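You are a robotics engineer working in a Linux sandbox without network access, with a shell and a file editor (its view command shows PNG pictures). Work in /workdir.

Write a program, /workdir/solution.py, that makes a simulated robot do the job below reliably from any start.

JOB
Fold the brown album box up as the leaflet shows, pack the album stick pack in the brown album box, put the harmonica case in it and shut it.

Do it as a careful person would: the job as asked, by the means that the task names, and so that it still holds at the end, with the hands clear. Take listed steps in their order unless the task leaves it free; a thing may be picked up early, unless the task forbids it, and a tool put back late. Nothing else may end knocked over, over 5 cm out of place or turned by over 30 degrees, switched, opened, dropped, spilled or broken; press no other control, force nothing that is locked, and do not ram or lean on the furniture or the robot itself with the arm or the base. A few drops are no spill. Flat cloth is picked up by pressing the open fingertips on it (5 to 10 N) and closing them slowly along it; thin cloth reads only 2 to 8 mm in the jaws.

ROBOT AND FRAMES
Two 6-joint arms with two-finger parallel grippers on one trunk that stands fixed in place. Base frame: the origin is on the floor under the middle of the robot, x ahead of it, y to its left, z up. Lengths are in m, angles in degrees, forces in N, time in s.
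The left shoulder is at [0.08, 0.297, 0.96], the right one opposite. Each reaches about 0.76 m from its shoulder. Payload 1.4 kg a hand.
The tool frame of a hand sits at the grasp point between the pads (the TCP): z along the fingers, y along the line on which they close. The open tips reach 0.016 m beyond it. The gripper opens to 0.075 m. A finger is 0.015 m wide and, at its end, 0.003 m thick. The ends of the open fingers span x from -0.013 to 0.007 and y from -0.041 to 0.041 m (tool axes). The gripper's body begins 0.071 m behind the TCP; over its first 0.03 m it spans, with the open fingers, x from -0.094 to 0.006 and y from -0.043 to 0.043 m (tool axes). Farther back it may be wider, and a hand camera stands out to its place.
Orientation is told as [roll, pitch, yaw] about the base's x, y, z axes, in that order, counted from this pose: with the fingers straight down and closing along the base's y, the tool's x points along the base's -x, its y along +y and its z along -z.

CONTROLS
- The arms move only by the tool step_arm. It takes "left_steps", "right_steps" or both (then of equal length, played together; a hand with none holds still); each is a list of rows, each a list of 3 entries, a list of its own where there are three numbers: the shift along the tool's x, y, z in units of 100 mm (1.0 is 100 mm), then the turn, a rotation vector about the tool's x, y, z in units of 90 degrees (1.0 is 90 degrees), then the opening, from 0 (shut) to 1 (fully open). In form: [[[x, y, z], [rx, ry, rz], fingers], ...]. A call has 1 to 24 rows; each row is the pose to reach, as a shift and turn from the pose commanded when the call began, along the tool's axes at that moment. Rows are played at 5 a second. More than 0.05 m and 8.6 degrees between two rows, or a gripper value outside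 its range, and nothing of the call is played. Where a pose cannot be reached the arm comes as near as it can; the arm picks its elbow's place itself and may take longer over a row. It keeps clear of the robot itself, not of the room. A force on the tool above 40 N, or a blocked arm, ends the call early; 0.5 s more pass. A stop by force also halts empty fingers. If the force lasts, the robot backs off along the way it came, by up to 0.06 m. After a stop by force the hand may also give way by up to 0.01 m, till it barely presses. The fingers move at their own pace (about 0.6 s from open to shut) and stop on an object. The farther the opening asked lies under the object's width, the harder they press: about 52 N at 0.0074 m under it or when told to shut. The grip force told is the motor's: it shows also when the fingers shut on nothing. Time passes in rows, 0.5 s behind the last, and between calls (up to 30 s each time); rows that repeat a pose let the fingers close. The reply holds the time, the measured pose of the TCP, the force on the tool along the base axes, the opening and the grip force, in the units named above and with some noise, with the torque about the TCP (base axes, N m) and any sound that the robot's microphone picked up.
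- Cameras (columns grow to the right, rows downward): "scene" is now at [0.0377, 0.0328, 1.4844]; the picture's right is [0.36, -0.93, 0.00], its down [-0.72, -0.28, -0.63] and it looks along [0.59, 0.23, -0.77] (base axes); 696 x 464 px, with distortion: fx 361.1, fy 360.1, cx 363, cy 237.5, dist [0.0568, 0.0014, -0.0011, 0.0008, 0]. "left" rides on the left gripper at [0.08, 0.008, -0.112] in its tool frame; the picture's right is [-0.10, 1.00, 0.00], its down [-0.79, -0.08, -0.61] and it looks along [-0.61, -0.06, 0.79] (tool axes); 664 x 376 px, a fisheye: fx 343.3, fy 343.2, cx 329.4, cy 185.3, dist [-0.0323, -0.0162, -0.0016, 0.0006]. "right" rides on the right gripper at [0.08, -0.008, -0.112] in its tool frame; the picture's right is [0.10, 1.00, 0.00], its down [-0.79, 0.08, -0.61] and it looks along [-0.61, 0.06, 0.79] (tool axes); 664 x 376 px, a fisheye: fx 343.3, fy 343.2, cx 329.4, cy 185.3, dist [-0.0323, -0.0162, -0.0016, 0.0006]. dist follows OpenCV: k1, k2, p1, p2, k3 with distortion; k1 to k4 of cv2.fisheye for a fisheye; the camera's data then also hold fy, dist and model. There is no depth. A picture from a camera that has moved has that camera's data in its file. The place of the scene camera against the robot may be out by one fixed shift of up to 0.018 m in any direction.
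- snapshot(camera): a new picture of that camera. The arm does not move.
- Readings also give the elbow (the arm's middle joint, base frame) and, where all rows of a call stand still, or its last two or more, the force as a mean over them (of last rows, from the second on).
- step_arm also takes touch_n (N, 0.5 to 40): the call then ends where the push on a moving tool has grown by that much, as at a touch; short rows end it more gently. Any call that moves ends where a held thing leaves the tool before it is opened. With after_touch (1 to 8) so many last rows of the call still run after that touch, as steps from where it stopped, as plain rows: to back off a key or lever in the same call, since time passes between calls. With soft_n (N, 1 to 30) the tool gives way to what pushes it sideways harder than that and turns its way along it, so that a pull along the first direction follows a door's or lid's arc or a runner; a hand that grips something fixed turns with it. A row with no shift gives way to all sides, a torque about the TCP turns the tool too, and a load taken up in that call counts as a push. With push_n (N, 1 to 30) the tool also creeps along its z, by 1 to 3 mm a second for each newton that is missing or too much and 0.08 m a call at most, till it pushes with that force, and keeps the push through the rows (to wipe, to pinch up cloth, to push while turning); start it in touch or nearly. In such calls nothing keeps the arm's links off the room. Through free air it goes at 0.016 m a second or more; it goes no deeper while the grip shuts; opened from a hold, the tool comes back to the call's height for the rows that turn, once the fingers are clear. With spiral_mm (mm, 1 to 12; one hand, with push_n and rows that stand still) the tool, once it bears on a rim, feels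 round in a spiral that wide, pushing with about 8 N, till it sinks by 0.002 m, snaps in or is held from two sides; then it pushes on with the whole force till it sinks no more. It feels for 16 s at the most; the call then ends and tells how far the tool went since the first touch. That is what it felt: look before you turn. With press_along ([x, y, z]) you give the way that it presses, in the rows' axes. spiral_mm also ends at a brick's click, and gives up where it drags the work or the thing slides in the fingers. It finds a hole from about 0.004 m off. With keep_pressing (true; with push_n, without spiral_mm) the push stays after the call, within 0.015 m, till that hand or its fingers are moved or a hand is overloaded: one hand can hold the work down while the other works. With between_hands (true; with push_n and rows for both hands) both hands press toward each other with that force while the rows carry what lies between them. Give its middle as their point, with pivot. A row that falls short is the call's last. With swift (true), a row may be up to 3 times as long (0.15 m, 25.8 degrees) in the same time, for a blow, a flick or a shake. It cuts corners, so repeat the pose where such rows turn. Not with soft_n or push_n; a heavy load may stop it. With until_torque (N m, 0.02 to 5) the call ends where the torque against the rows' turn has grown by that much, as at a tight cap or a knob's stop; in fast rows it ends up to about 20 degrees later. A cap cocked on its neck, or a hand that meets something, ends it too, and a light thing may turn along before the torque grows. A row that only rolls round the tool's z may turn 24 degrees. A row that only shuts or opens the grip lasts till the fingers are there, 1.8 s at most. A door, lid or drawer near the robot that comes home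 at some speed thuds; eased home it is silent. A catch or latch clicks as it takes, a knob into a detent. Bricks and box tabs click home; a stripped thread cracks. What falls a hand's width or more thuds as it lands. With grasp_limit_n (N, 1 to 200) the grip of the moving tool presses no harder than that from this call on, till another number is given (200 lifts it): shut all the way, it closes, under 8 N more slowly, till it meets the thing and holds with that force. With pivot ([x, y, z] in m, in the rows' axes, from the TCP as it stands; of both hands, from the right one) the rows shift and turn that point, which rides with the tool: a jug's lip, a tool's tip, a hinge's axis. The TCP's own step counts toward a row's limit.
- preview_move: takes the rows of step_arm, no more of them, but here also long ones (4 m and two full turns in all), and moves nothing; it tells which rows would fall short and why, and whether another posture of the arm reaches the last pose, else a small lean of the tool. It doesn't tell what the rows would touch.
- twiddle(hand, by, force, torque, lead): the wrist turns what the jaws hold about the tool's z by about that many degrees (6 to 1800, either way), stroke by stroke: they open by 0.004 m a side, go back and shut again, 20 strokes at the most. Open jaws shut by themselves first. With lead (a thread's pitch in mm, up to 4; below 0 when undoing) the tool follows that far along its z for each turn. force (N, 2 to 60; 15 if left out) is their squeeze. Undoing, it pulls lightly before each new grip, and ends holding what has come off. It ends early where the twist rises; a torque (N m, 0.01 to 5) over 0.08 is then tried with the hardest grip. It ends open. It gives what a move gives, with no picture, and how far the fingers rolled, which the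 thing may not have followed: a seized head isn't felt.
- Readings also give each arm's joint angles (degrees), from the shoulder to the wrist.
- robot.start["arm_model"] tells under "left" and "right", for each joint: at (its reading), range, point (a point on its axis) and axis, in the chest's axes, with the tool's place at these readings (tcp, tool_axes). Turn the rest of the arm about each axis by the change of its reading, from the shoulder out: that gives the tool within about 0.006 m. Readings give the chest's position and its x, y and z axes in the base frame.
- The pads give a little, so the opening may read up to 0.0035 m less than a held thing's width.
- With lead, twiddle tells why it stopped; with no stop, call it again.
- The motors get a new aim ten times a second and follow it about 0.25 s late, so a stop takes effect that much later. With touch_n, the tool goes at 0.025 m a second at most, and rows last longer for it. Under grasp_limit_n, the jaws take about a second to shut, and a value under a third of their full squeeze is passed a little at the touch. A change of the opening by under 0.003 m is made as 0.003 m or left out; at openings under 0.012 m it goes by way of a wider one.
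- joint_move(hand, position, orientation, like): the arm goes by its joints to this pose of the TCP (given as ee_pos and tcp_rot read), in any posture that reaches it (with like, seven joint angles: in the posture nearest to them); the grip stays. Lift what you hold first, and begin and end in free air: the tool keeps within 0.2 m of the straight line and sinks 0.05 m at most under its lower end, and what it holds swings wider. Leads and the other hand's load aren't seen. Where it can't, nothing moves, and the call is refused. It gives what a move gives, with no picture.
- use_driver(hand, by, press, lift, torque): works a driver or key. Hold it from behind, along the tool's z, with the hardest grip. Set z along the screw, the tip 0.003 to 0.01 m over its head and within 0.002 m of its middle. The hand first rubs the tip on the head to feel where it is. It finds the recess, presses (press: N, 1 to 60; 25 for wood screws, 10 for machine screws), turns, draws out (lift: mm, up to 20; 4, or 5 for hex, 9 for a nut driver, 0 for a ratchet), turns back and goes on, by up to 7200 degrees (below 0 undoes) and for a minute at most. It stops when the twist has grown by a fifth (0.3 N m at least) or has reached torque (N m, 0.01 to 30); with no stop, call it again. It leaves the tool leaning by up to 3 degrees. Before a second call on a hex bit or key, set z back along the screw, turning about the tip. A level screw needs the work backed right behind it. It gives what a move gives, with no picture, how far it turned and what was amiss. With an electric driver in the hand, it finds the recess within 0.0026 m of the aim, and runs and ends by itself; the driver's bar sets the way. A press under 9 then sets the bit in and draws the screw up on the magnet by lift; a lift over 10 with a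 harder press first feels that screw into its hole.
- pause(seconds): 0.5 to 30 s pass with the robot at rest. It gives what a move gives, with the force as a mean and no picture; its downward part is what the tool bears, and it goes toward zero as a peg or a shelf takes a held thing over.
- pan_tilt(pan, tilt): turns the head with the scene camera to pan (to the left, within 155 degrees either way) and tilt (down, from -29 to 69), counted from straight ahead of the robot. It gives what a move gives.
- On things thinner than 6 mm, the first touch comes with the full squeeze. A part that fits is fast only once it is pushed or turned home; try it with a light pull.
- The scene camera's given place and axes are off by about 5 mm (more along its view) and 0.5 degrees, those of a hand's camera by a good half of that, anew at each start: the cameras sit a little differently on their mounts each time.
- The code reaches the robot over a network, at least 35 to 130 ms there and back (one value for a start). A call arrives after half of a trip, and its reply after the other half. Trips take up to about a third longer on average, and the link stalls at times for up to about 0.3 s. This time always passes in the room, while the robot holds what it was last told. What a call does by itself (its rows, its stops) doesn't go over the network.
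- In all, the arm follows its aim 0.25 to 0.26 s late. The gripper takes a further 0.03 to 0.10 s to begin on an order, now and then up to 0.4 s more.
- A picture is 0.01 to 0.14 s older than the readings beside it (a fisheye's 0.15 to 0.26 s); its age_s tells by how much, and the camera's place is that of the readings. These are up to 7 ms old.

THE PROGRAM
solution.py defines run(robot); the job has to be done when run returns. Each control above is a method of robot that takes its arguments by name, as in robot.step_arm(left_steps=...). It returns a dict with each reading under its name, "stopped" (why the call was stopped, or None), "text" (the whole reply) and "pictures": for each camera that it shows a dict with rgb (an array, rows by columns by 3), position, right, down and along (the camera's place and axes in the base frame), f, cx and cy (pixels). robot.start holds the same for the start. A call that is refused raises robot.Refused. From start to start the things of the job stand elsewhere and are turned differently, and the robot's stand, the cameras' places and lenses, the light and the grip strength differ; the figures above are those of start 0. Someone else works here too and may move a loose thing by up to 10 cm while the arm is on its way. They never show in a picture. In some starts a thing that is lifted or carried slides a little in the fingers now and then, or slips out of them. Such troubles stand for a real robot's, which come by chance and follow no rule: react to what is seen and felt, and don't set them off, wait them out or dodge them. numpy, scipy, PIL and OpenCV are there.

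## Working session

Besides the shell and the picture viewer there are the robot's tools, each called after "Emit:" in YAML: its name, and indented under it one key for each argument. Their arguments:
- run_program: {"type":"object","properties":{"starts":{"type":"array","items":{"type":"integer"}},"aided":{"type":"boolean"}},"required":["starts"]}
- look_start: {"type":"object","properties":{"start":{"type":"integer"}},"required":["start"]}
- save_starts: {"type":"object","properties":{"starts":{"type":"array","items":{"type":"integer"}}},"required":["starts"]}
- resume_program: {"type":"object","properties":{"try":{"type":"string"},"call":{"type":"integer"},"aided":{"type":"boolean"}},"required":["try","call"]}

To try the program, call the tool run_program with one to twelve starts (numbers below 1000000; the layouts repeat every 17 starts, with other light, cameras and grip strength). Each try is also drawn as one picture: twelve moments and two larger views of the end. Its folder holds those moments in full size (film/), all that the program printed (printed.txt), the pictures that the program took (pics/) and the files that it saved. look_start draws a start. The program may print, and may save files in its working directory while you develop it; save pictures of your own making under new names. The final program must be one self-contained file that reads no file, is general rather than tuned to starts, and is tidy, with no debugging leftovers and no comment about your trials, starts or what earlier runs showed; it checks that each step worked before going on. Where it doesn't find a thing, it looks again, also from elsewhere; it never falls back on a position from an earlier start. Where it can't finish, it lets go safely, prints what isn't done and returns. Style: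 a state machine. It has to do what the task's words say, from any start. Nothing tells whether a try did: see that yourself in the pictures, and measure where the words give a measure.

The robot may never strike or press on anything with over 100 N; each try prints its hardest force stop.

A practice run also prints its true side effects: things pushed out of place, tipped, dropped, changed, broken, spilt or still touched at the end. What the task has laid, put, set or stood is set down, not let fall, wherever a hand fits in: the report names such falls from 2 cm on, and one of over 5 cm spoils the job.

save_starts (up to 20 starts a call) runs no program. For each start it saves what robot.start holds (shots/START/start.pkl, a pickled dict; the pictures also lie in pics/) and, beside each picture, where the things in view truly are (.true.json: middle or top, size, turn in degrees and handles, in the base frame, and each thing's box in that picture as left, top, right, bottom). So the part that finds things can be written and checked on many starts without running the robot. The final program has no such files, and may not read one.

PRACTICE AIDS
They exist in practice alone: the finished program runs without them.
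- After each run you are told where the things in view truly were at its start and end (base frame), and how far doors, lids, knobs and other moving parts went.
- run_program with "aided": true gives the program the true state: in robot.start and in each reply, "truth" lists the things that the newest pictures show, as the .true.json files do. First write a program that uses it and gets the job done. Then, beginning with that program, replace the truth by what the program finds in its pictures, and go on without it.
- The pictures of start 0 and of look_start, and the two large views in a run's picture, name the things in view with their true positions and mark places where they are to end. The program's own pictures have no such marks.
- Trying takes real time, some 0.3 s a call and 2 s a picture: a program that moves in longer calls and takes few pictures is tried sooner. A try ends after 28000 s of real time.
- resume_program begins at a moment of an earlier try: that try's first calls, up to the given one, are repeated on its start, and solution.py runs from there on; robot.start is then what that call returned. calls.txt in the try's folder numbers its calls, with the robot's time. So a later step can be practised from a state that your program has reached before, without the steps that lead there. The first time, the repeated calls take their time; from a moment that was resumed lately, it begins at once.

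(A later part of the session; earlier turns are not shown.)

```bash
cd /workdir/dev; sed -i "s/                buf.append((\*\[int/                if q: buf.append((*[int/" lifts.py; python3 lifts.py 095 | head -120
```

```text
111 l L  25 -1  10 a0= 0 -24,48 w72 g17  0 | -22,50 w71 g17  4 | -19,48 w67 g14 17 | -11,38 w55 g0  14 -> 14
111 l L   0 -1  10 a0=14 -26,48 w74 g12 14 | -24,49 w73 g12 18 | -23,45 w69 g11 33 | -14,32 w53 g3  50 -> 26
111 l R   0  1   0 a0= 0 -24,47 w71 g18  0 | -23,48 w71 g17  6 | -23,46 w70 g17 19 | -16,32 w54 g0  16 -> 16
_57 l L   0  1   0 a0= 0 -18,48 w66 g20  0 | -17,48 w66 g18  5 | -17,47 w65 g17 16 | -14,33 w53 g0   8 -> 8
_57 l L   0  1   0 a0= 8 -13,50 w63 g13  8 | -13,49 w63 g14 13 | -13,48 w62 g16 25 | -8,38 w52 g3  44 -> 18
_57 l R   0 -1   0 a0= 0 -24,47 w70 g18  0 | -24,46 w70 g20  7 | -20,44 w65 g4  18 | -16,32 w55 g0   3 -> 3
_57 l R   0 -1   0 a0= 3 -24,45 w69 g12  3 | -24,45 w69 g14  9 | -21,43 w65 g8  19 | -18,33 w58 g0   4 -> 4
_57 l R   0  1   0 a0= 4 -21,47 w68 g14  4 | -21,46 w68 g12 10 | -20,43 w64 g7  22 | -15,34 w56 g0   7 -> 7
_57 l R   0  1   0 a0= 7 -21,46 w68 g15  7 | -21,46 w67 g12 13 | -20,42 w63 g3  24 | -16,30 w53 g0   8 -> 8
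_57 l R  25 -1   0 a0= 8 -24,46 w70 g15  8 | -24,46 w69 g13 13 | -18,43 w63 g6  24 | -16,30 w53 g0   8 -> 8
_57 l R -25  1   0 a0= 8 -22,48 w69 g12  8 | -23,45 w69 g15 14 | -18,44 w63 g8  25 | -16,31 w54 g0   8 -> 8
_57 l R -25 -1   0 a0= 8 -22,46 w68 g12  8 | -22,46 w68 g13 14 | -20,42 w64 g5  26 | -16,32 w54 g0   9 -> 9
_57 l R  25  1   0 a0= 9 -21,47 w68 g13  9 | -21,46 w68 g14 15 | -20,43 w63 g6  27 | -15,31 w53 g0  10 -> 10
_57 l R   0 -1   0 a0=10 -24,45 w69 g11 10 | -23,45 w69 g13 16 | -21,41 w63 g3  27 | -17,31 w55 g0  10 -> 10
_57 l R   0  1 -10 a0=10 -22,45 w67 g4  10 | -22,44 w66 g3  16 | -20,42 w63 g7  28 | -19,30 w55 g0  13 -> 13
_57 l R   0 -1 -10 a0=13 -22,47 w69 g12 13 | -20,46 w67 g10 19 | -19,42 w62 g6  31 | -15,31 w53 g0  41 -> 16
_57 l R   0  1   0 a0=16 -23,45 w69 g13 16 | -24,44 w68 g14 22 | -19,41 w60 g5  34 | -18,28 w52 g0  45 -> 18
_57 l R   0 -1 -10 a0=18 -25,45 w70 g14 18 | -22,44 w67 g10 24 | -19,41 w61 g5  37 | -17,27 w51 g0  52 -> 22
_58 l R   0  1 -20 a0= 0 -25,43 w68 g9   0 | -22,44 w67 g11  5 | -19,44 w63 g0   0 | -18,31 w56 g0   0 -> 0
_58 l R -25  1 -10 a0= 0 -23,47 w70 g17  0 | -22,47 w69 g18  5 | -18,45 w64 g8  17 | -12,36 w55 g0   6 -> 6
_58 l R -25  1 -10 a0= 6 -24,45 w68 g12  6 | -22,46 w68 g15 12 | -18,45 w64 g8  24 | -13,35 w55 g0  11 -> 11
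_58 l R -25  1 -10 a0=11 -25,44 w70 g12 11 | -24,45 w69 g9  16 | -16,44 w61 g8  28 | -12,33 w52 g0  44 -> 17
_58 l R   0  1 -10 a0=17 -27,43 w70 g14 17 | -28,42 w70 g10 22 | -22,39 w61 g2  36 | -15,30 w52 g0  52 -> 22
_58 l L   0  1   0 a0= 0 -22,50 w72 g0   0! | -17,47 w64 g5   5 | -15,46 w62 g12 16 | -12,35 w53 g0   4 -> 4
_58 l L   0  1   0 a0= 4 -25,47 w72 g16  4 | -24,48 w72 g14 10 | -22,47 w70 g15 19 | -21,27 w55 g0  10 -> 10
_58 l L   0  1   0 a0=10 -21,47 w68 g15 10 | -20,48 w68 g13 15 | -19,46 w66 g14 27 | -15,35 w57 g0  48 -> 22
_60 l L  25 -1  10 a0= 0 -24,47 w72 g18  0 | -22,50 w72 g17  4 | -22,48 w70 g17 17 | -17,38 w62 g6  43 -> 17
_60 l R -25  1 -20 a0= 0 -23,46 w69 g17  0 | -19,47 w66 g15  5 | -13,45 w59 g0   0 | -13,36 w56 g0   0 -> 0
_60 l R -25  1 -20 a0= 0 -23,46 w70 g17  0 | -19,48 w66 g15  6 | -12,47 w60 g10 17 | -8,39 w54 g0   5 -> 5
_60 l R   0  1 -20 a0= 5 -25,45 w70 g15  5 | -23,47 w70 g13 10 | -17,44 w63 g8  22 | -12,36 w54 g0  39 -> 14
_60 l R   0  1 -20 a0=14 -24,44 w68 g13 14 | -22,46 w68 g10 19 | -16,43 w60 g6  31 | -12,32 w50 g0  46 -> 18
_60 l R -25  1 -10 a0=18 -27,41 w68 g15 18 | -25,42 w68 g11 23 | -23,40 w64 g9  36 | -18,29 w54 g5  59 -> 27
_67 l R -25  1 -20 a0= 0 -23,44 w67 g6   0 | -21,46 w67 g13  5 | -17,44 w62 g0   0 | -17,32 w55 g0   0 -> 0
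_67 l R   0  1 -20 a0= 0 -22,46 w68 g12  0 | -20,47 w67 g12  6 | -14,46 w61 g0   0 | -14,36 w57 g0   0 -> 0
_67 l R   0  1 -20 a0= 0 -20,46 w66 g12  0 | -19,46 w66 g12  5 | -14,45 w60 g0   0 | -14,36 w56 g0   0 -> 0
_67 l R   0  1 -20 a0= 0 -22,46 w67 g8   0 | -21,46 w67 g8   5 | -16,44 w62 g0   0 | -15,35 w58 g0   0 -> 0
_67 l R   0  1 -20 a0= 0 -22,45 w67 g13  0 | -20,46 w67 g12  5 | -15,44 w60 g0   0 | -14,35 w56 g0   0 -> 0
_67 l R   0  1 -20 a0= 0 -21,45 w67 g12  0 | -20,46 w66 g12  5 | -15,44 w61 g0   0 | -15,36 w57 g0   0 -> 0
_67 l R   0  1 -20 a0= 0 -22,44 w66 g12  0 | -20,46 w66 g13  5 | -15,45 w61 g0   0 | -14,36 w57 g0   0 -> 0
_67 l R   0  1 -20 a0= 0 -23,44 w68 g12  0 | -21,46 w67 g12  5 | -15,44 w60 g0   0 | -14,34 w55 g0   0 -> 0
_67 l R -25  1 -10 a0= 0 -23,45 w69 g19  0 | -22,46 w68 g15  5 | -19,45 w64 g9  16 | -14,34 w55 g0   2 -> 2
_67 l R -25  1 -10 a0= 2 -23,45 w68 g14  2 | -22,46 w68 g15  7 | -18,45 w64 g9  19 | -13,35 w54 g0   7 -> 7
_67 l R -25  1 -10 a0= 7 -25,46 w71 g14  7 | -24,46 w70 g15 12 | -18,44 w63 g8  25 | -11,38 w55 g0  44 -> 17
_67 l R -25  1 -10 a0=17 -25,43 w69 g12 17 | -24,45 w68 g13 22 | -20,41 w62 g8  35 | -11,34 w52 g0  57 -> 24
_67 l L  25  1   0 a0= 0 -20,51 w71 g0   0! | -16,46 w63 g0   0 | -15,43 w59 g0   0 | -15,33 w55 g0   0 -> 1
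_67 l L  25  1 -10 a0= 0 -23,48 w70 g18  0 | -21,49 w70 g18  5 | -20,48 w69 g18 17 | -15,33 w54 g0  13 -> 13
_67 l L  25  1 -10 a0=13 -16,48 w64 g14 13 | -15,48 w63 g16 18 | -14,47 w62 g13 29 | -5,37 w49 g3  44 -> 22
_74 l L   0  1   0 a0= 0 -17,50 w67 g18  0 | -17,50 w67 g16  5 | -15,48 w64 g18 17 | -11,35 w52 g0  12 -> 12
_74 l L   0  1   0 a0=12 -13,50 w63 g0  12 | -13,48 w62 g13 17 | -13,47 w60 g14 28 | -7,36 w49 g4  43 -> 21
_74 l R   0 -1   0 a0= 0 -23,46 w70 g16  0 | -23,46 w69 g17  6 | -19,42 w62 g0   0 | -18,33 w58 g0   0 -> 0
_74 l R   0  1   0 a0= 0 -23,48 w71 g17  0 | -23,47 w71 g20  6 | -21,41 w63 g0   2 | -19,30 w56 g0   2 -> 2
_74 l R -25 -1   0 a0= 2 -23,46 w69 g18  2 | -22,46 w68 g20  9 | -19,44 w63 g7  18 | -15,34 w56 g0   5 -> 5
_74 l R  25 -1   0 a0= 5 -26,45 w71 g13  5 | -26,45 w71 g14 10 | -22,43 w67 g10 23 | -18,31 w56 g0   8 -> 8
_74 l R -25 -1   0 a0= 8 -24,46 w70 g14  8 | -24,46 w70 g14 13 | -18,44 w64 g8  26 | -17,31 w55 g0  42 -> 16
_74 l R -25  1   0 a0=16 -24,45 w69 g13 16 | -24,44 w68 g14 21 | -18,41 w60 g8  33 | -17,28 w51 g0  49 -> 20
_75 l R   0  1 -20 a0= 0 -22,45 w67 g16  0 | -19,47 w66 g17  5 | -15,43 w58 g0   1 | -14,35 w55 g0   1 -> 1
_75 l R -25  1 -10 a0= 1 -24,45 w69 g18  1 | -24,45 w69 g17  5 | -18,42 w61 g3  16 | -15,32 w54 g0   2 -> 2
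_75 l R   0  1 -10 a0= 2 -22,46 w68 g16  2 | -21,46 w68 g17  7 | -19,45 w65 g15 19 | -12,35 w53 g0  11 -> 11
_75 l R   0  1 -10 a0=11 -25,44 w70 g15 11 | -24,44 w68 g17 18 | -20,43 w64 g8  30 | -15,33 w54 g0  49 -> 20
_75 l L  25  1   0 a0= 0 -24,48 w73 g16  0 | -24,48 w73 g17  5 | -23,47 w72 g17 18 | -20,36 w63 g4  43 -> 16
_76 l R   0  1   0 a0= 0 -24,47 w71 g16  0 | -22,46 w68 g12  5 | -19,43 w63 g0   0 | -18,34 w59 g0   0 -> 0
_76 l R  25  1   0 a0= 0 -23,47 w71 g17  0 | -23,47 w70 g18  5 | -23,45 w70 g17 17 | -19,32 w58 g0  11 -> 11
_76 l R  25  1   0 a0=11 -26,46 w72 g13 11 | -26,45 w72 g11 16 | -26,44 w70 g10 29 | -18,31 w56 g0  46 -> 22
_76 l L -25 -1   0 a0= 0 -24,48 w73 g17  0 | -22,50 w72 g17  5 | -22,48 w71 g18 18 | -17,32 w56 g0  18 -> 16
_77 l L   0 -1  10 a0= 0 -24,48 w72 g0   0! | -20,47 w67 g4   4 | -19,46 w66 g17 16 | -18,31 w56 g0   8 -> 8
_77 l L   0 -1  10 a0= 8 -18,49 w67 g17  8 | -17,50 w66 g14 11 | -16,48 w66 g16 23 | -11,37 w54 g3  43 -> 20
_77 l R -25  1 -20 a0= 0 -23,46 w69 g17  0 | -19,46 w66 g11  6 | -17,45 w64 g10 17 | -14,34 w55 g0   3 -> 3
_77 l R -25  1 -20 a0= 3 -25,45 w70 g16  3 | -18,46 w65 g10  9 | -15,45 w61 g9  20 | -13,35 w55 g0  12 -> 12
_77 l R   0  1 -20 a0=12 -24,45 w69 g13 12 | -24,45 w69 g11 17 | -19,42 w62 g5  29 | -14,31 w51 g0  42 -> 16
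_77 l R   0  1 -20 a0=16 -27,42 w69 g11 16 | -25,43 w68 g11 21 | -20,40 w61 g4  32 | -16,28 w50 g0  48 -> 19
_77 l R -25  1 -10 a0=19 -28,42 w70 g14 19 | -27,42 w69 g17 25 | -19,39 w60 g6  38 | -14,30 w51 g0  56 -> 24
_78 l R   0  1 -10 a0= 0 -22,46 w68 g14  0 | -21,46 w68 g13  5 | -18,45 w63 g6  17 | -14,36 w57 g0   5 -> 5
_78 l R   0  1 -10 a0= 5 -23,46 w69 g12  5 | -22,47 w68 g14 11 | -18,45 w64 g9  23 | -14,34 w55 g0  12 -> 12
_78 l R   0  1 -10 a0=12 -23,47 w70 g11 12 | -24,45 w69 g15 18 | -17,43 w61 g8  30 | -16,29 w51 g0  33 -> 17
_78 l R   0  1   0 a0=17 -23,47 w70 g12 17 | -24,45 w70 g16 23 | -25,41 w67 g10 36 | -19,29 w55 g0  57 -> 27
_78 l L  25  1   0 a0= 0 -21,49 w71 g0   0! | -17,47 w64 g4   4 | -16,46 w63 g13 16 | -15,35 w57 g0   4 -> 4
_78 l L  25  1   0 a0= 4 -22,48 w71 g14  4 | -21,48 w70 g15 10 | -18,47 w66 g9  19 | -14,35 w56 g0  10 -> 10
_78 l L  25  1   0 a0=10 -23,48 w72 g13 10 | -23,48 w71 g11 15 | -22,46 w69 g15 28 | -19,33 w59 g0  52 -> 23
_84 l R -25  1 -20 a0= 0 -23,45 w69 g17  0 | -22,46 w68 g15  5 | -17,44 w62 g0   0 | -16,32 w55 g0   0 -> 0
_84 l R   0  1 -20 a0= 0 -23,45 w69 g14  0 | -22,46 w68 g16  5 | -18,46 w65 g9  17 | -15,34 w56 g0   2 -> 2
_84 l R -25  1 -20 a0= 2 -21,46 w68 g15  2 | -20,46 w66 g14  6 | -16,46 w63 g10 18 | -13,35 w54 g0   4 -> 4
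_84 l R   0  1 -20 a0= 4 -24,44 w68 g14  4 | -22,45 w67 g14  9 | -17,45 w63 g9  21 | -12,36 w54 g0  11 -> 11
_84 l R -25  1 -10 a0=11 -27,44 w71 g12 11 | -27,44 w71 g14 16 | -24,42 w67 g10 29 | -16,32 w55 g3  48 -> 22
_84 l L   0 -1  10 a0= 0 -22,49 w70 g19  0 | -20,50 w70 g18  4 | -19,49 w69 g17 16 | -15,34 w55 g0  13 -> 13
_84 l L   0 -1  10 a0=13 -19,53 w72 g0  13! | -12,49 w61 g9  18 | -11,47 w59 g14 29 | -6,38 w51 g5  49 -> 22
_94 l L   0 -1  10 a0= 0 -25,48 w73 g17  0 | -22,50 w72 g17  4 | -23,48 w72 g17 16 | -16,38 w61 g4  41 -> 16
_94 l R -25  1 -20 a0= 0 -24,45 w69 g14  0 | -19,46 w66 g8   5 | -17,45 w63 g8  16 | -13,36 w56 g0   5 -> 5
_94 l R -25  1 -20 a0= 5 -23,46 w69 g12  5 | -22,47 w69 g10 10 | -15,44 w60 g3  21 | -13,35 w54 g0   9 -> 9
_94 l R   0  1 -20 a0= 9 -23,45 w69 g10  9 | -21,47 w68 g11 14 | -15,44 w60 g4  26 | -12,33 w52 g0  38 -> 13
_94 l R   0  1 -20 a0=13 -29,45 w74 g12 13 | -25,47 w72 g11 19 | -17,42 w60 g4  30 | -14,32 w52 g0  43 -> 16
_94 l R -25  1 -10 a0=16 -24,44 w68 g12 16 | -23,44 w67 g14 22 | -20,43 w63 g10 34 | -14,31 w52 g2  53 -> 25
```

```bash
cd /workdir/dev; python3 lifts.py 093 095 >/dev/null; python3 - <<'EOF'
import pickle,numpy as np,collections
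rows=pickle.load(open('/tmp/lifts.pkl','rb'))
G=collections.defaultdict(list)
for s,way,b,end in rows:
    if len(b)<9 or any(x[8] for x in b): continue
    b=np.array(b,float)
    G[(way[1],way[3],'lean0' if abs(way[4])<15 else 'lean20')].append((b,end))
np.set_printoptions(precision=1,suppress=True,linewidth=200)
for k,v in sorted(G.items()):
    B=np.array([b[:9] for b,_ in v]); ok=np.mean([b[6,7]>36 for b,_ in v]); lost=np.mean([b[5,7]<b[0,7]+5 for b,_ in v])
    print(k,len(v),'through %.2f lostA %.2f'%(ok,lost))
    for j,n in ((0,'Bx'),(1,'Bz'),(2,'Ax'),(3,'Az'),(5,'w '),(6,'g ')): print('   ',n,B[:,1:7,j].mean(0),end='' if j in (0,2,5) else '\n')
EOF
```

```text
('flap', 1, 'lean0') 17 through 0.41 lostA 0.00
    Bx [-30.3 -31.4 -30.4 -29.  -27.1 -20.4]    Bz [ 3.8  0.  -0.1 -0.2  0.4  2.2]
    Ax [44.4 43.4 40.6 41.6 39.8 23.8]    Az [-1.5 -2.7 -2.7  1.1 11.9 30.7]
    w  [75.  74.9 70.9 70.6 67.8 52.7]    g  [ 0.   0.  17.  17.4 15.1  1.5]
('flap', 1, 'lean20') 2 through 0.50 lostA 0.00
    Bx [-23.  -23.5 -20.  -18.5 -16.5 -10.5]    Bz [2.5 0.5 1.  0.5 2.5 3.5]
    Ax [52.  51.  43.  43.5 42.  30.5]    Az [-1.  -1.5 -0.5  2.5 13.  30. ]
    w  [75.  75.  63.  62.  59.5 48.5]    g  [ 0.   0.  16.  16.5 15.5  0. ]
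('side L', -1, 'lean0') 24 through 0.46 lostA 0.04
    Bx [-25.3 -26.2 -25.  -23.2 -22.3 -18. ]    Bz [ 3.5 -0.1  0.  -0.2  0.2  1.7]
    Ax [49.4 48.5 47.1 48.4 46.6 33.1]    Az [-2.1 -2.5 -2.5  1.1 11.9 29.2]
    w  [75.  74.8 72.  71.5 70.  58. ]    g  [ 0.   0.  16.3 16.2 15.4  1.6]
('side L', 1, 'lean0') 12 through 0.58 lostA 0.00
    Bx [-22.1 -22.6 -19.8 -19.1 -18.  -13.5]    Bz [2.7 0.6 0.4 0.3 0.7 1.5]
    Ax [52.8 51.9 48.4 48.5 47.2 34.6]    Az [-1.4 -2.2 -2.2  1.9 12.2 27.8]
    w  [74.8 74.6 68.3 68.  66.2 54.7]    g  [ 0.   0.  14.7 15.2 15.3  1.7]
('side R', -1, 'lean0') 11 through 0.27 lostA 0.09
    Bx [-24.6 -25.9 -23.7 -23.1 -19.6 -16.6]    Bz [ 3.2 -2.5 -2.3 -2.2 -0.9  1.4]
    Ax [50.  48.6 45.8 45.5 42.6 31.4]    Az [-1.9 -5.6 -5.7 -0.8 10.4 27.5]
    w  [75.  74.5 69.5 68.8 63.5 54.9]    g  [ 0.   0.  14.1 14.4  5.6  0. ]
('side R', 1, 'lean0') 52 through 0.42 lostA 0.04
    Bx [-24.2 -27.  -24.3 -23.7 -20.8 -16.2]    Bz [ 3.5 -1.6 -1.2 -1.6 -0.6  1.6]
    Ax [50.4 47.6 45.5 45.5 43.8 32.4]    Az [-1.8 -4.4 -3.9 -0.1 10.6 28. ]
    w  [75.  74.6 70.  69.5 65.6 55.4]    g  [ 0.   0.  14.7 14.8 10.8  0.7]
('side R', 1, 'lean20') 30 through 0.27 lostA 0.40
    Bx [-22.9 -26.9 -23.3 -20.9 -16.  -13.6]    Bz [ 3.5 -1.  -0.3 -0.6  0.6  1.7]
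    Ax [51.9 47.9 44.9 46.1 44.3 34.3]    Az [-1.6 -3.8 -3.   0.8 11.4 27.7]
    w  [75.  74.8 68.4 67.2 61.4 54.4]    g  [ 0.   0.  13.  12.4  4.4  0. ]
('wing L', -1, 'lean0') 27 through 0.37 lostA 0.00
    Bx [-30.  -30.6 -28.  -27.4 -25.7 -20. ]    Bz [3.3 0.8 0.9 0.7 1.  2.4]
    Ax [44.7 44.2 40.7 40.8 39.4 22. ]    Az [-1.3 -1.9 -1.9  2.2 12.4 29.6]
    w  [75.  74.8 68.8 68.2 66.3 50.1]    g  [ 0.   0.  13.7 15.7 15.   1. ]
('wing L', -1, 'lean20') 2 through 0.50 lostA 0.00
    Bx [-26.  -28.  -25.5 -23.  -23.  -16.5]    Bz [3.  2.  2.  1.5 2.  3.5]
    Ax [49.  46.5 41.  42.5 40.5 23.5]    Az [-1.  -0.5  0.   3.5 13.  29. ]
    w  [75.  74.5 66.  66.  64.  48. ]    g  [ 0.   0.  17.  17.  14.5  1.5]
('wing L', 1, 'lean0') 3 through 0.67 lostA 0.00
    Bx [-27.7 -27.7 -25.  -24.3 -23.  -15.3]    Bz [2.3 0.7 0.3 0.3 0.3 2.3]
    Ax [47.3 46.7 42.3 42.3 40.  25.3]    Az [-1.3 -2.  -2.   2.  12.3 29.3]
    w  [75.  74.3 67.3 66.3 64.3 49. ]    g  [ 0.   0.  15.  16.3 14.7  1. ]
('wing R', 1, 'lean0') 21 through 0.29 lostA 0.19
    Bx [-31.  -32.5 -28.5 -28.8 -27.  -25.5]    Bz [ 3.6 -0.8 -0.6 -0.9 -0.2  2. ]
    Ax [43.7 42.  39.9 39.2 36.4 17.8]    Az [-1.4 -3.5 -3.1  0.7 11.  29. ]
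    w  [75.  74.8 68.7 68.  64.5 51. ]    g  [ 0.   0.  14.7 16.1  9.7  0.4]
```

```bash
cd /workdir/dev; sed -n 120,200p dbg.py; sed -n '/^class Role/,/^class Duet/p' src/60_plan.py
```

```text
        if o is D['rig'].robot: return 'ROBOT'
        if o is D['rig'].reply: return 'REPLY'
        if isinstance(o, np.ndarray) and o.size > 2000 and len(o) != len(D['rig'].belief.x): return 'NONE'
def checkpoint(job, state):
    if getattr(job, 'overview', None) is not None: return
    f = io.BytesIO(); Saver(f).dump((job, state, {k: D[k] for k in ('n', 'shown', 'box', 'T')}, D.get('off'))); open('ck%04d.bin' % D['n'], 'wb').write(pickle.dumps((job.rig.reply['time'], job.rig.reply['left_ee_pos'], zlib.compress(f.getvalue()))))
def wrap_state(name):
    method = getattr(Job, name)
    def wrapped(self, attempt):
        if name == OPT['stop']: P('STOPPED before', name); raise SystemExit
        if self.planner: checkpoint(self, name)
        P('== %s %d call %d t=%.0f %s' % (name, attempt, D['n'], self.rig.reply['time'], ' '.join('%s=%.0f' % (short(k), v) for k, v in sorted(tangles(D['T']).items()) if abs(v) > 1.5) if not attempt else ''))
        try: return method(self, attempt)
        except Trouble as t: P('TROUBLE', t); raise
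        except Setback: P('SETBACK', [f.name for f in traceback.extract_tb(sys.exc_info()[2])]); raise
    setattr(Job, name, wrapped)
for _n in Job.STATES: wrap_state(_n)
def run(robot):
    key = sorted(CKS, key=lambda k: abs(k[0] - robot.start['time']) + 300 * abs(k[1] - robot.start['left_ee_pos'][0])) if robot.start['time'] > 1 else []
    if key: P('resumed', key[0], robot.start['time'], robot.start['left_ee_pos'][0])
    try:
        if not key: job = Job(robot); D['rig'] = job.rig; D['T'].update(things(robot.start.get('truth'))); job.work()
        else:
            class Loader(pickle.Unpickler):
                def persistent_load(self, k): return robot if k == 'ROBOT' else robot.start if k == 'REPLY' else None if k == 'NONE' else globals()[k]
            old, state, d, off = Loader(io.BytesIO(zlib.decompress(base64.b64decode(CKS[key[0]])))).load(); D.update(d, rig=old.rig)
            if off is not None: D['off'] = off
            job = Job.__new__(Job); _init = Bench.__init__; Bench.__init__ = lambda *a: None; job.__init__(robot); Bench.__init__ = _init
            vars(job).update({k: v for k, v in vars(old).items() if k != 'steps'}); job.planner = Planner(job.site, job.belief.box); vars(job).setdefault('locked', list(LOCKED) if job.angle('front') > 80 else ()); [vars(a).setdefault('doubt', 1.0) for a in job.arms.values()]; job.work(state)
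        P('END t=%.0f' % job.rig.reply['time'], ' '.join('%s=%.0f' % (short(k), v) for k, v in sorted(tangles(D['T']).items())))
    except SystemExit: P('EXIT')
    except Exception: P(traceback.format_exc()[-900:]); print('exception')
class Role:
    """A hand's part in a step, with all the ways in which it can be played."""

    def __init__(self, hands, kind, *choices):
        frames = CARD.frames((0, 0, 0), {"side L": 85, "side R": 85})
        self.strokes = {((hand, way),): kind(frames, *way) for hand, way in product(hands, product(*choices))}
        self.chart = None

    def ratings(self, site, boxes):
        """For each cast of hands and ways, how well it goes with the box lying at each of these places."""
        rated = {}
        for cast, stroke in self.strokes.items():
            room = site.room(cast[0][0], stroke.outline, boxes)
            rated[cast] = room - stroke.cost * np.clip(room / 20, 0, 0.7)
        return rated

    def shun(self, arm, way):
        """Makes a way that did not work less likely to be chosen again."""
        stroke = self.strokes[(arm.hand, way), ]
        stroke.cost, self.chart = min(stroke.cost + 8, 19), None

    def best(self, site, boxes):
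        """The rating and the cast that do best with the box at all of these places."""
        return max(((rating.min(), cast) for cast, rating in self.ratings(site, boxes).items()), key=lambda r: r[0])


class Duet(Role):
```

```bash
cd /workdir/dev; cat > x3.py <<'EOF'
OPT.update(stop='ears', save=False, forces=('lift',))
VARS = {1: (30, 8, 0), 2: (25, 5, 1), 3: (25, 9, 1), 4: (30, 5, 1)}
def lift(self, arm, angle):
    D['v'] = (D.get('v', int(abs(arm.rig.robot.start['left_ee_pos'][0]) * 1e4)) + 1); v = D['v'] % 4 + 1; PR, IN, AD = VARS[v]; P('VARIANT', v)
    reach = self.edge(angle)[0]
    arm.glide(self.toe((reach + 7, 45), -4.5, WIDE), self.toe((reach + 7, 5), -4.5, WIDE))
    arm.glide(self.toe((reach + 7, -1.5), -4.5, WIDE, press=2.5),
              self.toe((reach - 2, -1.5), -4.5, WIDE, press=2, inward=1), speed=0.02)
    now = self.measure(arm, WIDE / 2)[0]
    self.origin = self.origin + self.out * min(0, now - reach) / 1000
    depth = WIDE - max(now, reach)
    x, z = self.edge(np.arange(angle, 80.0)) + [[depth + 3], [-1.5]]
    overlap = max(0.0, z[0] + 3)
    spans = np.sqrt(x * x + z * z - overlap ** 2)
    tilts = (np.arctan2(z, x) - np.arctan2(overlap, spans)) / RAD
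    slack = 0
    def pose(tilt, twist=0.0):
        late, early = np.clip((tilt - 10) / 18, 0, 1), np.clip((tilt + 2.6) / 8.6, 0, 1)
        return self.heel(depth, tilt, np.interp(tilt, tilts, spans), press=25 + (PR - 25) * early - 7 * late, inward=5 + (IN - 5) * min(1, 2 * early) - 4 * late,
                         twist=twist, squeeze=np.interp(tilt, (-2.3, 8, 26), (11, 13, 14) if AD else (11, 14, 18)) + slack)
    arm.glide(self.heel(depth, -3.5, WIDE, press=3, twist=0.12),
              self.heel(depth, -2.6, WIDE, press=25, inward=5, twist=0.22))
    arm.glide(pose(-2.6, 0.22), dwell=2, grasp_limit_n=21 if angle < 5 else 16)
    for part, spin in (((1.5,), 5), ((6, 10), 15), (np.linspace(10, self.top, 5)[1:3], 25), (np.linspace(10, self.top, 5)[3:], 25)):
        if AD: slack += np.clip(6 - (arm.width - arm.opening) * 1000, 0, 4)
        arm.glide(*[pose(t) for t in part], spin=spin)
    arm.glide(self.heel(depth, self.top, WIDE, press=6), grasp_limit_n=200)
    arm.glide(self.heel(depth, 0, WIDE, press=1), self.heel(depth, 0, WIDE, 50))
Folder.lift = lift
EOF
./mk.sh x3.py
```

```text
(no output)
```

Emit:
run_program:
  starts: [57,58,60,67,74,75,77,78,84,94]
  aided: true

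```text
start 57: the program ran to its end; ended at 1063 s after 571 calls; force stops 2, the hardest at 40 N; side effects: none; picture: runs/098_start57/film.png
truly, at the start (base frame, m): brown album box middle [0.461, 0.149, 0.741], turned -7.0 degrees; album stick pack middle [0.399, -0.164, 0.749], turned -86.0 degrees; brown album box inside top [0.461, 0.151, 0.743], turned -7.0 degrees; harmonica case middle [0.554, -0.102, 0.751], turned -162.0 degrees; brown album box left side middle [0.341, 0.164, 0.741], turned to 0.0 degrees (shut 90.0, open 0.0); brown album box left back ear middle [0.353, 0.269, 0.741], turned to 0.0 degrees (shut 90.0, open 0.0); brown album box back wall middle [0.474, 0.255, 0.741], turned to -0.0 degrees (shut 90.0, open 0.0); brown album box left front ear middle [0.328, 0.057, 0.741], turned to -0.0 degrees (shut 90.0, open 0.0); brown album box left lid wing middle [0.376, 0.371, 0.741], turned to 0.0 degrees (shut 90.0, open 0.0); brown album box front wall middle [0.448, 0.044, 0.741], turned to -0.0 degrees (shut 90.0, open 0.0); brown album box lid middle [0.486, 0.355, 0.741], turned to 0.0 degrees (shut 90.0, open 0.0); brown album box wall top middle [0.445, 0.016, 0.741], turned to -0.0 degrees (shut 90.0, open 0.0); brown album box inner wall middle [0.441, -0.011, 0.741], turned to 0.0 degrees (shut 90.0, open 0.0); brown album box right side middle [0.581, 0.135, 0.741], turned to 0.0 degrees (shut 90.0, open 0.0); brown album box right back ear middle [0.594, 0.24, 0.741], turned to 0.0 degrees (shut 90.0, open 0.0); brown album box lid flap middle [0.497, 0.451, 0.741], turned to 0.0 degrees (shut 90.0, open 0.0)
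truly, at the end (base frame, m): brown album box middle [0.35, 0.299, 0.741], turned -2.0 degrees; album stick pack middle [0.399, -0.164, 0.749], turned -86.0 degrees; brown album box inside top [0.35, 0.301, 0.743], turned -2.0 degrees; harmonica case middle [0.554, -0.102, 0.751], turned -162.0 degrees; brown album box right side middle [0.453, 0.295, 0.765], turned to 75.6 degrees (shut 90.0, open 0.0); brown album box right back ear middle [0.457, 0.401, 0.765], turned to -1.0 degrees (shut 90.0, open 0.0); brown album box right front ear middle [0.449, 0.188, 0.765], turned to -1.0 degrees (shut 90.0, open 0.0); brown album box back wall middle [0.354, 0.405, 0.742], turned to 0.0 degrees (shut 90.0, open 0.0); brown album box front wall middle [0.346, 0.193, 0.742], turned to 0.3 degrees (shut 90.0, open 0.0); brown album box right lid wing middle [0.469, 0.505, 0.742], turned to 0.6 degrees (shut 90.0, open 0.0); brown album box wall top middle [0.345, 0.165, 0.742], turned to -0.0 degrees (shut 90.0, open 0.0); brown album box left side middle [0.25, 0.303, 0.766], turned to 81.7 degrees (shut 90.0, open 0.0); brown album box lid middle [0.358, 0.506, 0.742], turned to -0.0 degrees (shut 90.0, open 0.0); brown album box left back ear middle [0.254, 0.409, 0.766], turned to -0.9 degrees (shut 90.0, open 0.0); brown album box inner wall middle [0.344, 0.138, 0.742], turned to -0.1 degrees (shut 90.0, open 0.0); brown album box left front ear middle [0.246, 0.196, 0.766], turned to -0.8 degrees (shut 90.0, open 0.0)
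truly, parts that move: brown album box left side turns from 90 (shut) to 0 (open) degrees: 0 at the start, 0 to 138.6 on the way, 81.7 at the end; brown album box left back ear turns from 90 (shut) to 0 (open) degrees: 0 at the start, -6.2 to 0.1 on the way, -0.9 at the end; brown album box back wall turns from 90 (shut) to 0 (open) degrees: -0 at the start, -0.5 to 0.4 on the way, 0 at the end; brown album box left front ear turns from 90 (shut) to 0 (open) degrees: -0 at the start, -6.1 to -0 on the way, -0.8 at the end; brown album box left lid wing turns from 90 (shut) to 0 (open) degrees: 0 at the start, 0 to 0.1 on the way, 0.1 at the end; brown album box front wall turns from 90 (shut) to 0 (open) degrees: -0 at the start, -0 to 0.4 on the way, 0.3 at the end; brown album box lid turns from 90 (shut) to 0 (open) degrees: 0 at the start, -0.2 to 0.3 on the way, -0 at the end; brown album box wall top turns from 90 (shut) to 0 (open) degrees: -0 at the start, -0.1 to -0 on the way, -0 at the end

start 58: the program ran to its end; ended at 489 s after 251 calls; force stops 0; side effects: none; picture: runs/098_start58/film.png
truly, at the start (base frame, m): brown album box middle [0.431, 0.163, 0.741], turned 17.0 degrees; album stick pack middle [0.396, -0.156, 0.749], turned 145.0 degrees; brown album box inside top [0.43, 0.165, 0.743], turned 17.0 degrees; harmonica case middle [0.489, -0.124, 0.751], turned 87.0 degrees; brown album box left side middle [0.315, 0.128, 0.741], turned to 0.0 degrees (shut 90.0, open 0.0); brown album box left back ear middle [0.284, 0.229, 0.741], turned to 0.0 degrees (shut 90.0, open 0.0); brown album box back wall middle [0.4, 0.265, 0.741], turned to -0.0 degrees (shut 90.0, open 0.0); brown album box left front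 ear middle [0.346, 0.025, 0.741], turned to -0.0 degrees (shut 90.0, open 0.0); brown album box front wall middle [0.462, 0.061, 0.741], turned to -0.0 degrees (shut 90.0, open 0.0); brown album box wall top middle [0.47, 0.035, 0.741], turned to -0.0 degrees (shut 90.0, open 0.0); brown album box right side middle [0.547, 0.198, 0.741], turned to 0.0 degrees (shut 90.0, open 0.0); brown album box left lid wing middle [0.264, 0.332, 0.741], turned to 0.0 degrees (shut 90.0, open 0.0); brown album box inner wall middle [0.478, 0.009, 0.741], turned to -0.0 degrees (shut 90.0, open 0.0); brown album box lid middle [0.371, 0.362, 0.741], turned to -0.0 degrees (shut 90.0, open 0.0); brown album box right back ear middle [0.516, 0.3, 0.741], turned to 0.0 degrees (shut 90.0, open 0.0); brown album box right front ear middle [0.578, 0.096, 0.741], turned to -0.0 degrees (shut 90.0, open 0.0)
truly, at the end (base frame, m): brown album box middle [0.468, 0.297, 0.741], turned -24.0 degrees; album stick pack middle [0.396, -0.156, 0.749], turned 145.0 degrees; brown album box inside top [0.468, 0.299, 0.743], turned -24.0 degrees; harmonica case middle [0.489, -0.124, 0.751], turned 87.0 degrees; brown album box left side middle [0.377, 0.338, 0.766], turned to 82.7 degrees (shut 90.0, open 0.0); brown album box left front ear middle [0.333, 0.24, 0.766], turned to -0.4 degrees (shut 90.0, open 0.0); brown album box left back ear middle [0.42, 0.435, 0.766], turned to -0.4 degrees (shut 90.0, open 0.0); brown album box front wall middle [0.424, 0.2, 0.742], turned to 0.2 degrees (shut 90.0, open 0.0); brown album box back wall middle [0.511, 0.395, 0.742], turned to 0.0 degrees (shut 90.0, open 0.0); brown album box wall top middle [0.413, 0.175, 0.742], turned to -0.0 degrees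 (shut 90.0, open 0.0); brown album box right side middle [0.56, 0.256, 0.766], turned to 78.6 degrees (shut 90.0, open 0.0); brown album box inner wall middle [0.402, 0.15, 0.742], turned to -0.0 degrees (shut 90.0, open 0.0); brown album box right front ear middle [0.517, 0.158, 0.765], turned to -1.0 degrees (shut 90.0, open 0.0); brown album box right back ear middle [0.604, 0.353, 0.765], turned to -1.1 degrees (shut 90.0, open 0.0); brown album box left lid wing middle [0.452, 0.535, 0.742], turned to 0.1 degrees (shut 90.0, open 0.0); brown album box lid middle [0.552, 0.487, 0.742], turned to -0.0 degrees (shut 90.0, open 0.0)
truly, parts that move: brown album box left side turns from 90 (shut) to 0 (open) degrees: 0 at the start, 0 to 139.4 on the way, 82.7 at the end; brown album box left back ear turns from 90 (shut) to 0 (open) degrees: 0 at the start, -7.2 to 0.2 on the way, -0.4 at the end; brown album box back wall turns from 90 (shut) to 0 (open) degrees: -0 at the start, -0.4 to 0.2 on the way, 0 at the end; brown album box left front ear turns from 90 (shut) to 0 (open) degrees: -0 at the start, -6.9 to 0.4 on the way, -0.4 at the end; brown album box front wall turns from 90 (shut) to 0 (open) degrees: -0 at the start, -0 to 0.5 on the way, 0.2 at the end; brown album box wall top turns from 90 (shut) to 0 (open) degrees: -0 at the start, -0.1 to -0 on the way, -0 at the end; brown album box right side turns from 90 (shut) to 0 (open) degrees: 0 at the start, 0 to 134.9 on the way, 78.6 at the end; brown album box left lid wing turns from 90 (shut) to 0 (open) degrees: 0 at the start, 0 to 0.1 on the way, 0.1 at the end

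start 60: the program ran to its end; ended at 391 s after 210 calls; force stops 0; side effects: none; picture: runs/098_start60/film.png
truly, at the start (base frame, m): brown album box middle [0.468, 0.118, 0.741], turned 30.0 degrees; album stick pack middle [0.681, -0.094, 0.749], turned 44.0 degrees; brown album box inside top [0.467, 0.12, 0.743], turned 30.0 degrees; harmonica case middle [0.688, 0.019, 0.751], turned -131.0 degrees; brown album box left lid wing middle [0.266, 0.244, 0.741], turned to 0.0 degrees (shut 90.0, open 0.0); brown album box lid middle [0.363, 0.297, 0.741], turned to 0.0 degrees (shut 90.0, open 0.0); brown album box left back ear middle [0.311, 0.148, 0.741], turned to 0.0 degrees (shut 90.0, open 0.0); brown album box back wall middle [0.415, 0.21, 0.741], turned to -0.0 degrees (shut 90.0, open 0.0); brown album box left front ear middle [0.418, -0.036, 0.741], turned to -0.0 degrees (shut 90.0, open 0.0); brown album box lid flap middle [0.314, 0.38, 0.741], turned to 0.0 degrees (shut 90.0, open 0.0); brown album box left side middle [0.364, 0.057, 0.741], turned to 0.0 degrees (shut 90.0, open 0.0); brown album box right lid wing middle [0.457, 0.356, 0.741], turned to 0.0 degrees (shut 90.0, open 0.0); brown album box right back ear middle [0.519, 0.271, 0.741], turned to 0.0 degrees (shut 90.0, open 0.0); brown album box wall top middle [0.536, 0.003, 0.741], turned to -0.0 degrees (shut 90.0, open 0.0); brown album box front wall middle [0.522, 0.027, 0.741], turned to -0.0 degrees (shut 90.0, open 0.0); brown album box inner wall middle [0.55, -0.021, 0.741], turned to 0.0 degrees (shut 90.0, open 0.0)
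truly, at the end (base frame, m): brown album box middle [0.355, 0.173, 0.741], turned 24.0 degrees; album stick pack middle [0.681, -0.094, 0.749], turned 44.0 degrees; brown album box inside top [0.355, 0.175, 0.743], turned 24.0 degrees; harmonica case middle [0.688, 0.019, 0.751], turned -131.0 degrees; brown album box right side middle [0.446, 0.214, 0.766], turned to 83.7 degrees (shut 90.0, open 0.0); brown album box right back ear middle [0.403, 0.31, 0.766], turned to 0.3 degrees (shut 90.0, open 0.0); brown album box right front ear middle [0.49, 0.115, 0.766], turned to 0.2 degrees (shut 90.0, open 0.0); brown album box back wall middle [0.312, 0.27, 0.742], turned to 0.0 degrees (shut 90.0, open 0.0); brown album box front wall middle [0.399, 0.076, 0.742], turned to 0.2 degrees (shut 90.0, open 0.0); brown album box wall top middle [0.41, 0.051, 0.742], turned to -0.1 degrees (shut 90.0, open 0.0); brown album box left side middle [0.265, 0.133, 0.766], turned to 83.5 degrees (shut 90.0, open 0.0); brown album box inner wall middle [0.421, 0.026, 0.742], turned to -0.0 degrees (shut 90.0, open 0.0); brown album box left back ear middle [0.221, 0.229, 0.766], turned to -0.6 degrees (shut 90.0, open 0.0); brown album box left front ear middle [0.308, 0.034, 0.766], turned to -0.6 degrees (shut 90.0, open 0.0); brown album box right lid wing middle [0.371, 0.411, 0.742], turned to 0.1 degrees (shut 90.0, open 0.0); brown album box lid middle [0.271, 0.362, 0.742], turned to -0.0 degrees (shut 90.0, open 0.0)
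truly, parts that move: brown album box left lid wing turns from 90 (shut) to 0 (open) degrees: 0 at the start, 0 to 0.2 on the way, 0.2 at the end; brown album box lid turns from 90 (shut) to 0 (open) degrees: 0 at the start, -0.2 to 0.2 on the way, -0 at the end; brown album box left back ear turns from 90 (shut) to 0 (open) degrees: 0 at the start, -12 to 0.1 on the way, -0.6 at the end; brown album box back wall turns from 90 (shut) to 0 (open) degrees: -0 at the start, -0.4 to 0.3 on the way, 0 at the end; brown album box left front ear turns from 90 (shut) to 0 (open) degrees: -0 at the start, -11.7 to -0 on the way, -0.6 at the end; brown album box lid flap turns from 90 (shut) to 0 (open) degrees: 0 at the start, 0 to 0 on the way, 0 at the end; brown album box left side turns from 90 (shut) to 0 (open) degrees: 0 at the start, 0 to 141.7 on the way, 83.5 at the end; brown album box right lid wing turns from 90 (shut) to 0 (open) degrees: 0 at the start, 0 to 0.1 on the way, 0.1 at the end

start 67: the program ran to its end; ended at 597 s after 307 calls; force stops 1, the hardest at 40 N; side effects: none; picture: runs/098_start67/film.png
truly, at the start (base frame, m): brown album box middle [0.441, 0.158, 0.741], turned 19.0 degrees; album stick pack middle [0.451, -0.156, 0.749], turned 108.0 degrees; brown album box inside top [0.44, 0.16, 0.743], turned 19.0 degrees; harmonica case middle [0.55, -0.16, 0.751], turned -55.0 degrees; brown album box left back ear middle [0.292, 0.22, 0.741], turned to 0.0 degrees (shut 90.0, open 0.0); brown album box left side middle [0.326, 0.12, 0.741], turned to 0.0 degrees (shut 90.0, open 0.0); brown album box back wall middle [0.407, 0.259, 0.741], turned to -0.0 degrees (shut 90.0, open 0.0); brown album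 box left lid wing middle [0.268, 0.322, 0.741], turned to 0.0 degrees (shut 90.0, open 0.0); brown album box left front ear middle [0.36, 0.018, 0.741], turned to -0.0 degrees (shut 90.0, open 0.0); brown album box lid middle [0.374, 0.355, 0.741], turned to -0.0 degrees (shut 90.0, open 0.0); brown album box front wall middle [0.475, 0.058, 0.741], turned to -0.0 degrees (shut 90.0, open 0.0); brown album box wall top middle [0.484, 0.031, 0.741], turned to -0.0 degrees (shut 90.0, open 0.0); brown album box inner wall middle [0.492, 0.005, 0.741], turned to -0.0 degrees (shut 90.0, open 0.0); brown album box right back ear middle [0.521, 0.297, 0.741], turned to 0.0 degrees (shut 90.0, open 0.0); brown album box right side middle [0.555, 0.197, 0.741], turned to 0.0 degrees (shut 90.0, open 0.0); brown album box lid flap middle [0.343, 0.446, 0.741], turned to 0.0 degrees (shut 90.0, open 0.0)
truly, at the end (base frame, m): brown album box middle [0.473, 0.273, 0.741], turned -22.0 degrees; album stick pack middle [0.451, -0.156, 0.749], turned 108.0 degrees; brown album box inside top [0.473, 0.275, 0.743], turned -22.0 degrees; harmonica case middle [0.55, -0.16, 0.751], turned -55.0 degrees; brown album box left side middle [0.38, 0.31, 0.766], turned to 82.2 degrees (shut 90.0, open 0.0); brown album box left back ear middle [0.419, 0.408, 0.766], turned to -0.4 degrees (shut 90.0, open 0.0); brown album box left front ear middle [0.34, 0.21, 0.766], turned to -0.4 degrees (shut 90.0, open 0.0); brown album box back wall middle [0.512, 0.372, 0.741], turned to 0.0 degrees (shut 90.0, open 0.0); brown album box front wall middle [0.433, 0.174, 0.742], turned to 0.3 degrees (shut 90.0, open 0.0); brown album box wall top middle [0.423, 0.148, 0.742], turned to -0.1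 degrees (shut 90.0, open 0.0); brown album box right side middle [0.567, 0.236, 0.766], turned to 78.5 degrees (shut 90.0, open 0.0); brown album box inner wall middle [0.413, 0.123, 0.742], turned to -0.1 degrees (shut 90.0, open 0.0); brown album box right back ear middle [0.606, 0.334, 0.765], turned to -1.1 degrees (shut 90.0, open 0.0); brown album box right front ear middle [0.528, 0.136, 0.765], turned to -1.0 degrees (shut 90.0, open 0.0); brown album box left lid wing middle [0.447, 0.509, 0.742], turned to 0.2 degrees (shut 90.0, open 0.0); brown album box lid middle [0.549, 0.466, 0.741], turned to -0.0 degrees (shut 90.0, open 0.0)
truly, parts that move: brown album box left back ear turns from 90 (shut) to 0 (open) degrees: 0 at the start, -6.6 to 0.3 on the way, -0.4 at the end; brown album box left side turns from 90 (shut) to 0 (open) degrees: 0 at the start, 0 to 138.6 on the way, 82.2 at the end; brown album box back wall turns from 90 (shut) to 0 (open) degrees: -0 at the start, -0.6 to 0.3 on the way, 0 at the end; brown album box left lid wing turns from 90 (shut) to 0 (open) degrees: 0 at the start, 0 to 0.2 on the way, 0.2 at the end; brown album box left front ear turns from 90 (shut) to 0 (open) degrees: -0 at the start, -6.6 to 0.4 on the way, -0.4 at the end; brown album box lid turns from 90 (shut) to 0 (open) degrees: -0 at the start, -0.2 to 0.1 on the way, -0 at the end; brown album box front wall turns from 90 (shut) to 0 (open) degrees: -0 at the start, -0 to 0.6 on the way, 0.3 at the end; brown album box wall top turns from 90 (shut) to 0 (open) degrees: -0 at the start, -0.1 to -0 on the way, -0.1 at the end

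start 74: the program ran to its end; ended at 757 s after 414 calls; force stops 0; side effects: none; picture: runs/098_start74/film.png
truly, at the start (base frame, m): brown album box middle [0.461, 0.149, 0.741], turned -7.0 degrees; album stick pack middle [0.399, -0.164, 0.749], turned -86.0 degrees; brown album box inside top [0.461, 0.151, 0.743], turned -7.0 degrees; harmonica case middle [0.554, -0.102, 0.751], turned -162.0 degrees; brown album box left side middle [0.341, 0.164, 0.741], turned to 0.0 degrees (shut 90.0, open 0.0); brown album box left front ear middle [0.328, 0.057, 0.741], turned to -0.0 degrees (shut 90.0, open 0.0); brown album box left back ear middle [0.353, 0.269, 0.741], turned to 0.0 degrees (shut 90.0, open 0.0); brown album box front wall middle [0.448, 0.044, 0.741], turned to -0.0 degrees (shut 90.0, open 0.0); brown album box wall top middle [0.445, 0.016, 0.741], turned to -0.0 degrees (shut 90.0, open 0.0); brown album box inner wall middle [0.441, -0.011, 0.741], turned to 0.0 degrees (shut 90.0, open 0.0); brown album box back wall middle [0.474, 0.255, 0.741], turned to -0.0 degrees (shut 90.0, open 0.0); brown album box left lid wing middle [0.376, 0.371, 0.741], turned to 0.0 degrees (shut 90.0, open 0.0); brown album box right side middle [0.581, 0.135, 0.741], turned to 0.0 degrees (shut 90.0, open 0.0); brown album box lid middle [0.486, 0.355, 0.741], turned to 0.0 degrees (shut 90.0, open 0.0); brown album box right front ear middle [0.568, 0.028, 0.741], turned to -0.0 degrees (shut 90.0, open 0.0); brown album box right back ear middle [0.594, 0.24, 0.741], turned to 0.0 degrees (shut 90.0, open 0.0)
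truly, at the end (base frame, m): brown album box middle [0.387, 0.278, 0.741], turned -1.0 degrees; album stick pack middle [0.399, -0.164, 0.749], turned -86.0 degrees; brown album box inside top [0.387, 0.28, 0.743], turned -1.0 degrees; harmonica case middle [0.554, -0.102, 0.751], turned -162.0 degrees; brown album box right side middle [0.487, 0.277, 0.766], turned to 83.2 degrees (shut 90.0, open 0.0); brown album box right back ear middle [0.488, 0.383, 0.766], turned to -0.3 degrees (shut 90.0, open 0.0); brown album box back wall middle [0.388, 0.384, 0.742], turned to 0.1 degrees (shut 90.0, open 0.0); brown album box right front ear middle [0.485, 0.169, 0.766], turned to -0.3 degrees (shut 90.0, open 0.0); brown album box front wall middle [0.386, 0.172, 0.742], turned to 0.5 degrees (shut 90.0, open 0.0); brown album box left side middle [0.288, 0.279, 0.766], turned to 82.7 degrees (shut 90.0, open 0.0); brown album box wall top middle [0.386, 0.144, 0.742], turned to -0.1 degrees (shut 90.0, open 0.0); brown album box left back ear middle [0.289, 0.385, 0.766], turned to -0.1 degrees (shut 90.0, open 0.0); brown album box right lid wing middle [0.501, 0.487, 0.742], turned to 0.4 degrees (shut 90.0, open 0.0); brown album box lid middle [0.39, 0.485, 0.742], turned to -0.1 degrees (shut 90.0, open 0.0); brown album box inner wall middle [0.385, 0.116, 0.742], turned to -0.1 degrees (shut 90.0, open 0.0); brown album box left front ear middle [0.286, 0.172, 0.766], turned to -0.1 degrees (shut 90.0, open 0.0)
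truly, parts that move: brown album box left side turns from 90 (shut) to 0 (open) degrees: 0 at the start, 0 to 139.7 on the way, 82.7 at the end; brown album box left front ear turns from 90 (shut) to 0 (open) degrees: -0 at the start, -7.5 to -0 on the way, -0.1 at the end; brown album box left back ear turns from 90 (shut) to 0 (open) degrees: 0 at the start, -7.8 to 0.2 on the way, -0.1 at the end; brown album box front wall turns from 90 (shut) to 0 (open) degrees: -0 at the start, -0 to 0.5 on the way, 0.5 at the end; brown album box wall top turns from 90 (shut) to 0 (open) degrees: -0 at the start, -0.1 to -0 on the way, -0.1 at the end; brown album box inner wall turns from 90 (shut) to 0 (open) degrees: 0 at the start, -0.1 to 0 on the way, -0.1 at the end; brown album box back wall turns from 90 (shut) to 0 (open) degrees: -0 at the start, -0.2 to 0.2 on the way, 0.1 at the end; brown album box left lid wing turns from 90 (shut) to 0 (open) degrees: 0 at the start, 0 to 0.2 on the way, 0.2 at the end

start 75: the program ran to its end; ended at 433 s after 214 calls; force stops 0; side effects: none; picture: runs/098_start75/film.png
truly, at the start (base frame, m): brown album box middle [0.431, 0.163, 0.741], turned 17.0 degrees; album stick pack middle [0.396, -0.156, 0.749], turned 145.0 degrees; brown album box inside top [0.43, 0.165, 0.743], turned 17.0 degrees; harmonica case middle [0.489, -0.124, 0.751], turned 87.0 degrees; brown album box left back ear middle [0.284, 0.229, 0.741], turned to 0.0 degrees (shut 90.0, open 0.0); brown album box left side middle [0.315, 0.128, 0.741], turned to 0.0 degrees (shut 90.0, open 0.0); brown album box back wall middle [0.4, 0.265, 0.741], turned to -0.0 degrees (shut 90.0, open 0.0); brown album box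 left lid wing middle [0.264, 0.332, 0.741], turned to 0.0 degrees (shut 90.0, open 0.0); brown album box left front ear middle [0.346, 0.025, 0.741], turned to -0.0 degrees (shut 90.0, open 0.0); brown album box lid middle [0.371, 0.362, 0.741], turned to -0.0 degrees (shut 90.0, open 0.0); brown album box front wall middle [0.462, 0.061, 0.741], turned to -0.0 degrees (shut 90.0, open 0.0); brown album box wall top middle [0.47, 0.035, 0.741], turned to -0.0 degrees (shut 90.0, open 0.0); brown album box inner wall middle [0.478, 0.009, 0.741], turned to -0.0 degrees (shut 90.0, open 0.0); brown album box right back ear middle [0.516, 0.3, 0.741], turned to 0.0 degrees (shut 90.0, open 0.0); brown album box right side middle [0.547, 0.198, 0.741], turned to 0.0 degrees (shut 90.0, open 0.0); brown album box lid flap middle [0.343, 0.454, 0.741], turned to 0.0 degrees (shut 90.0, open 0.0)
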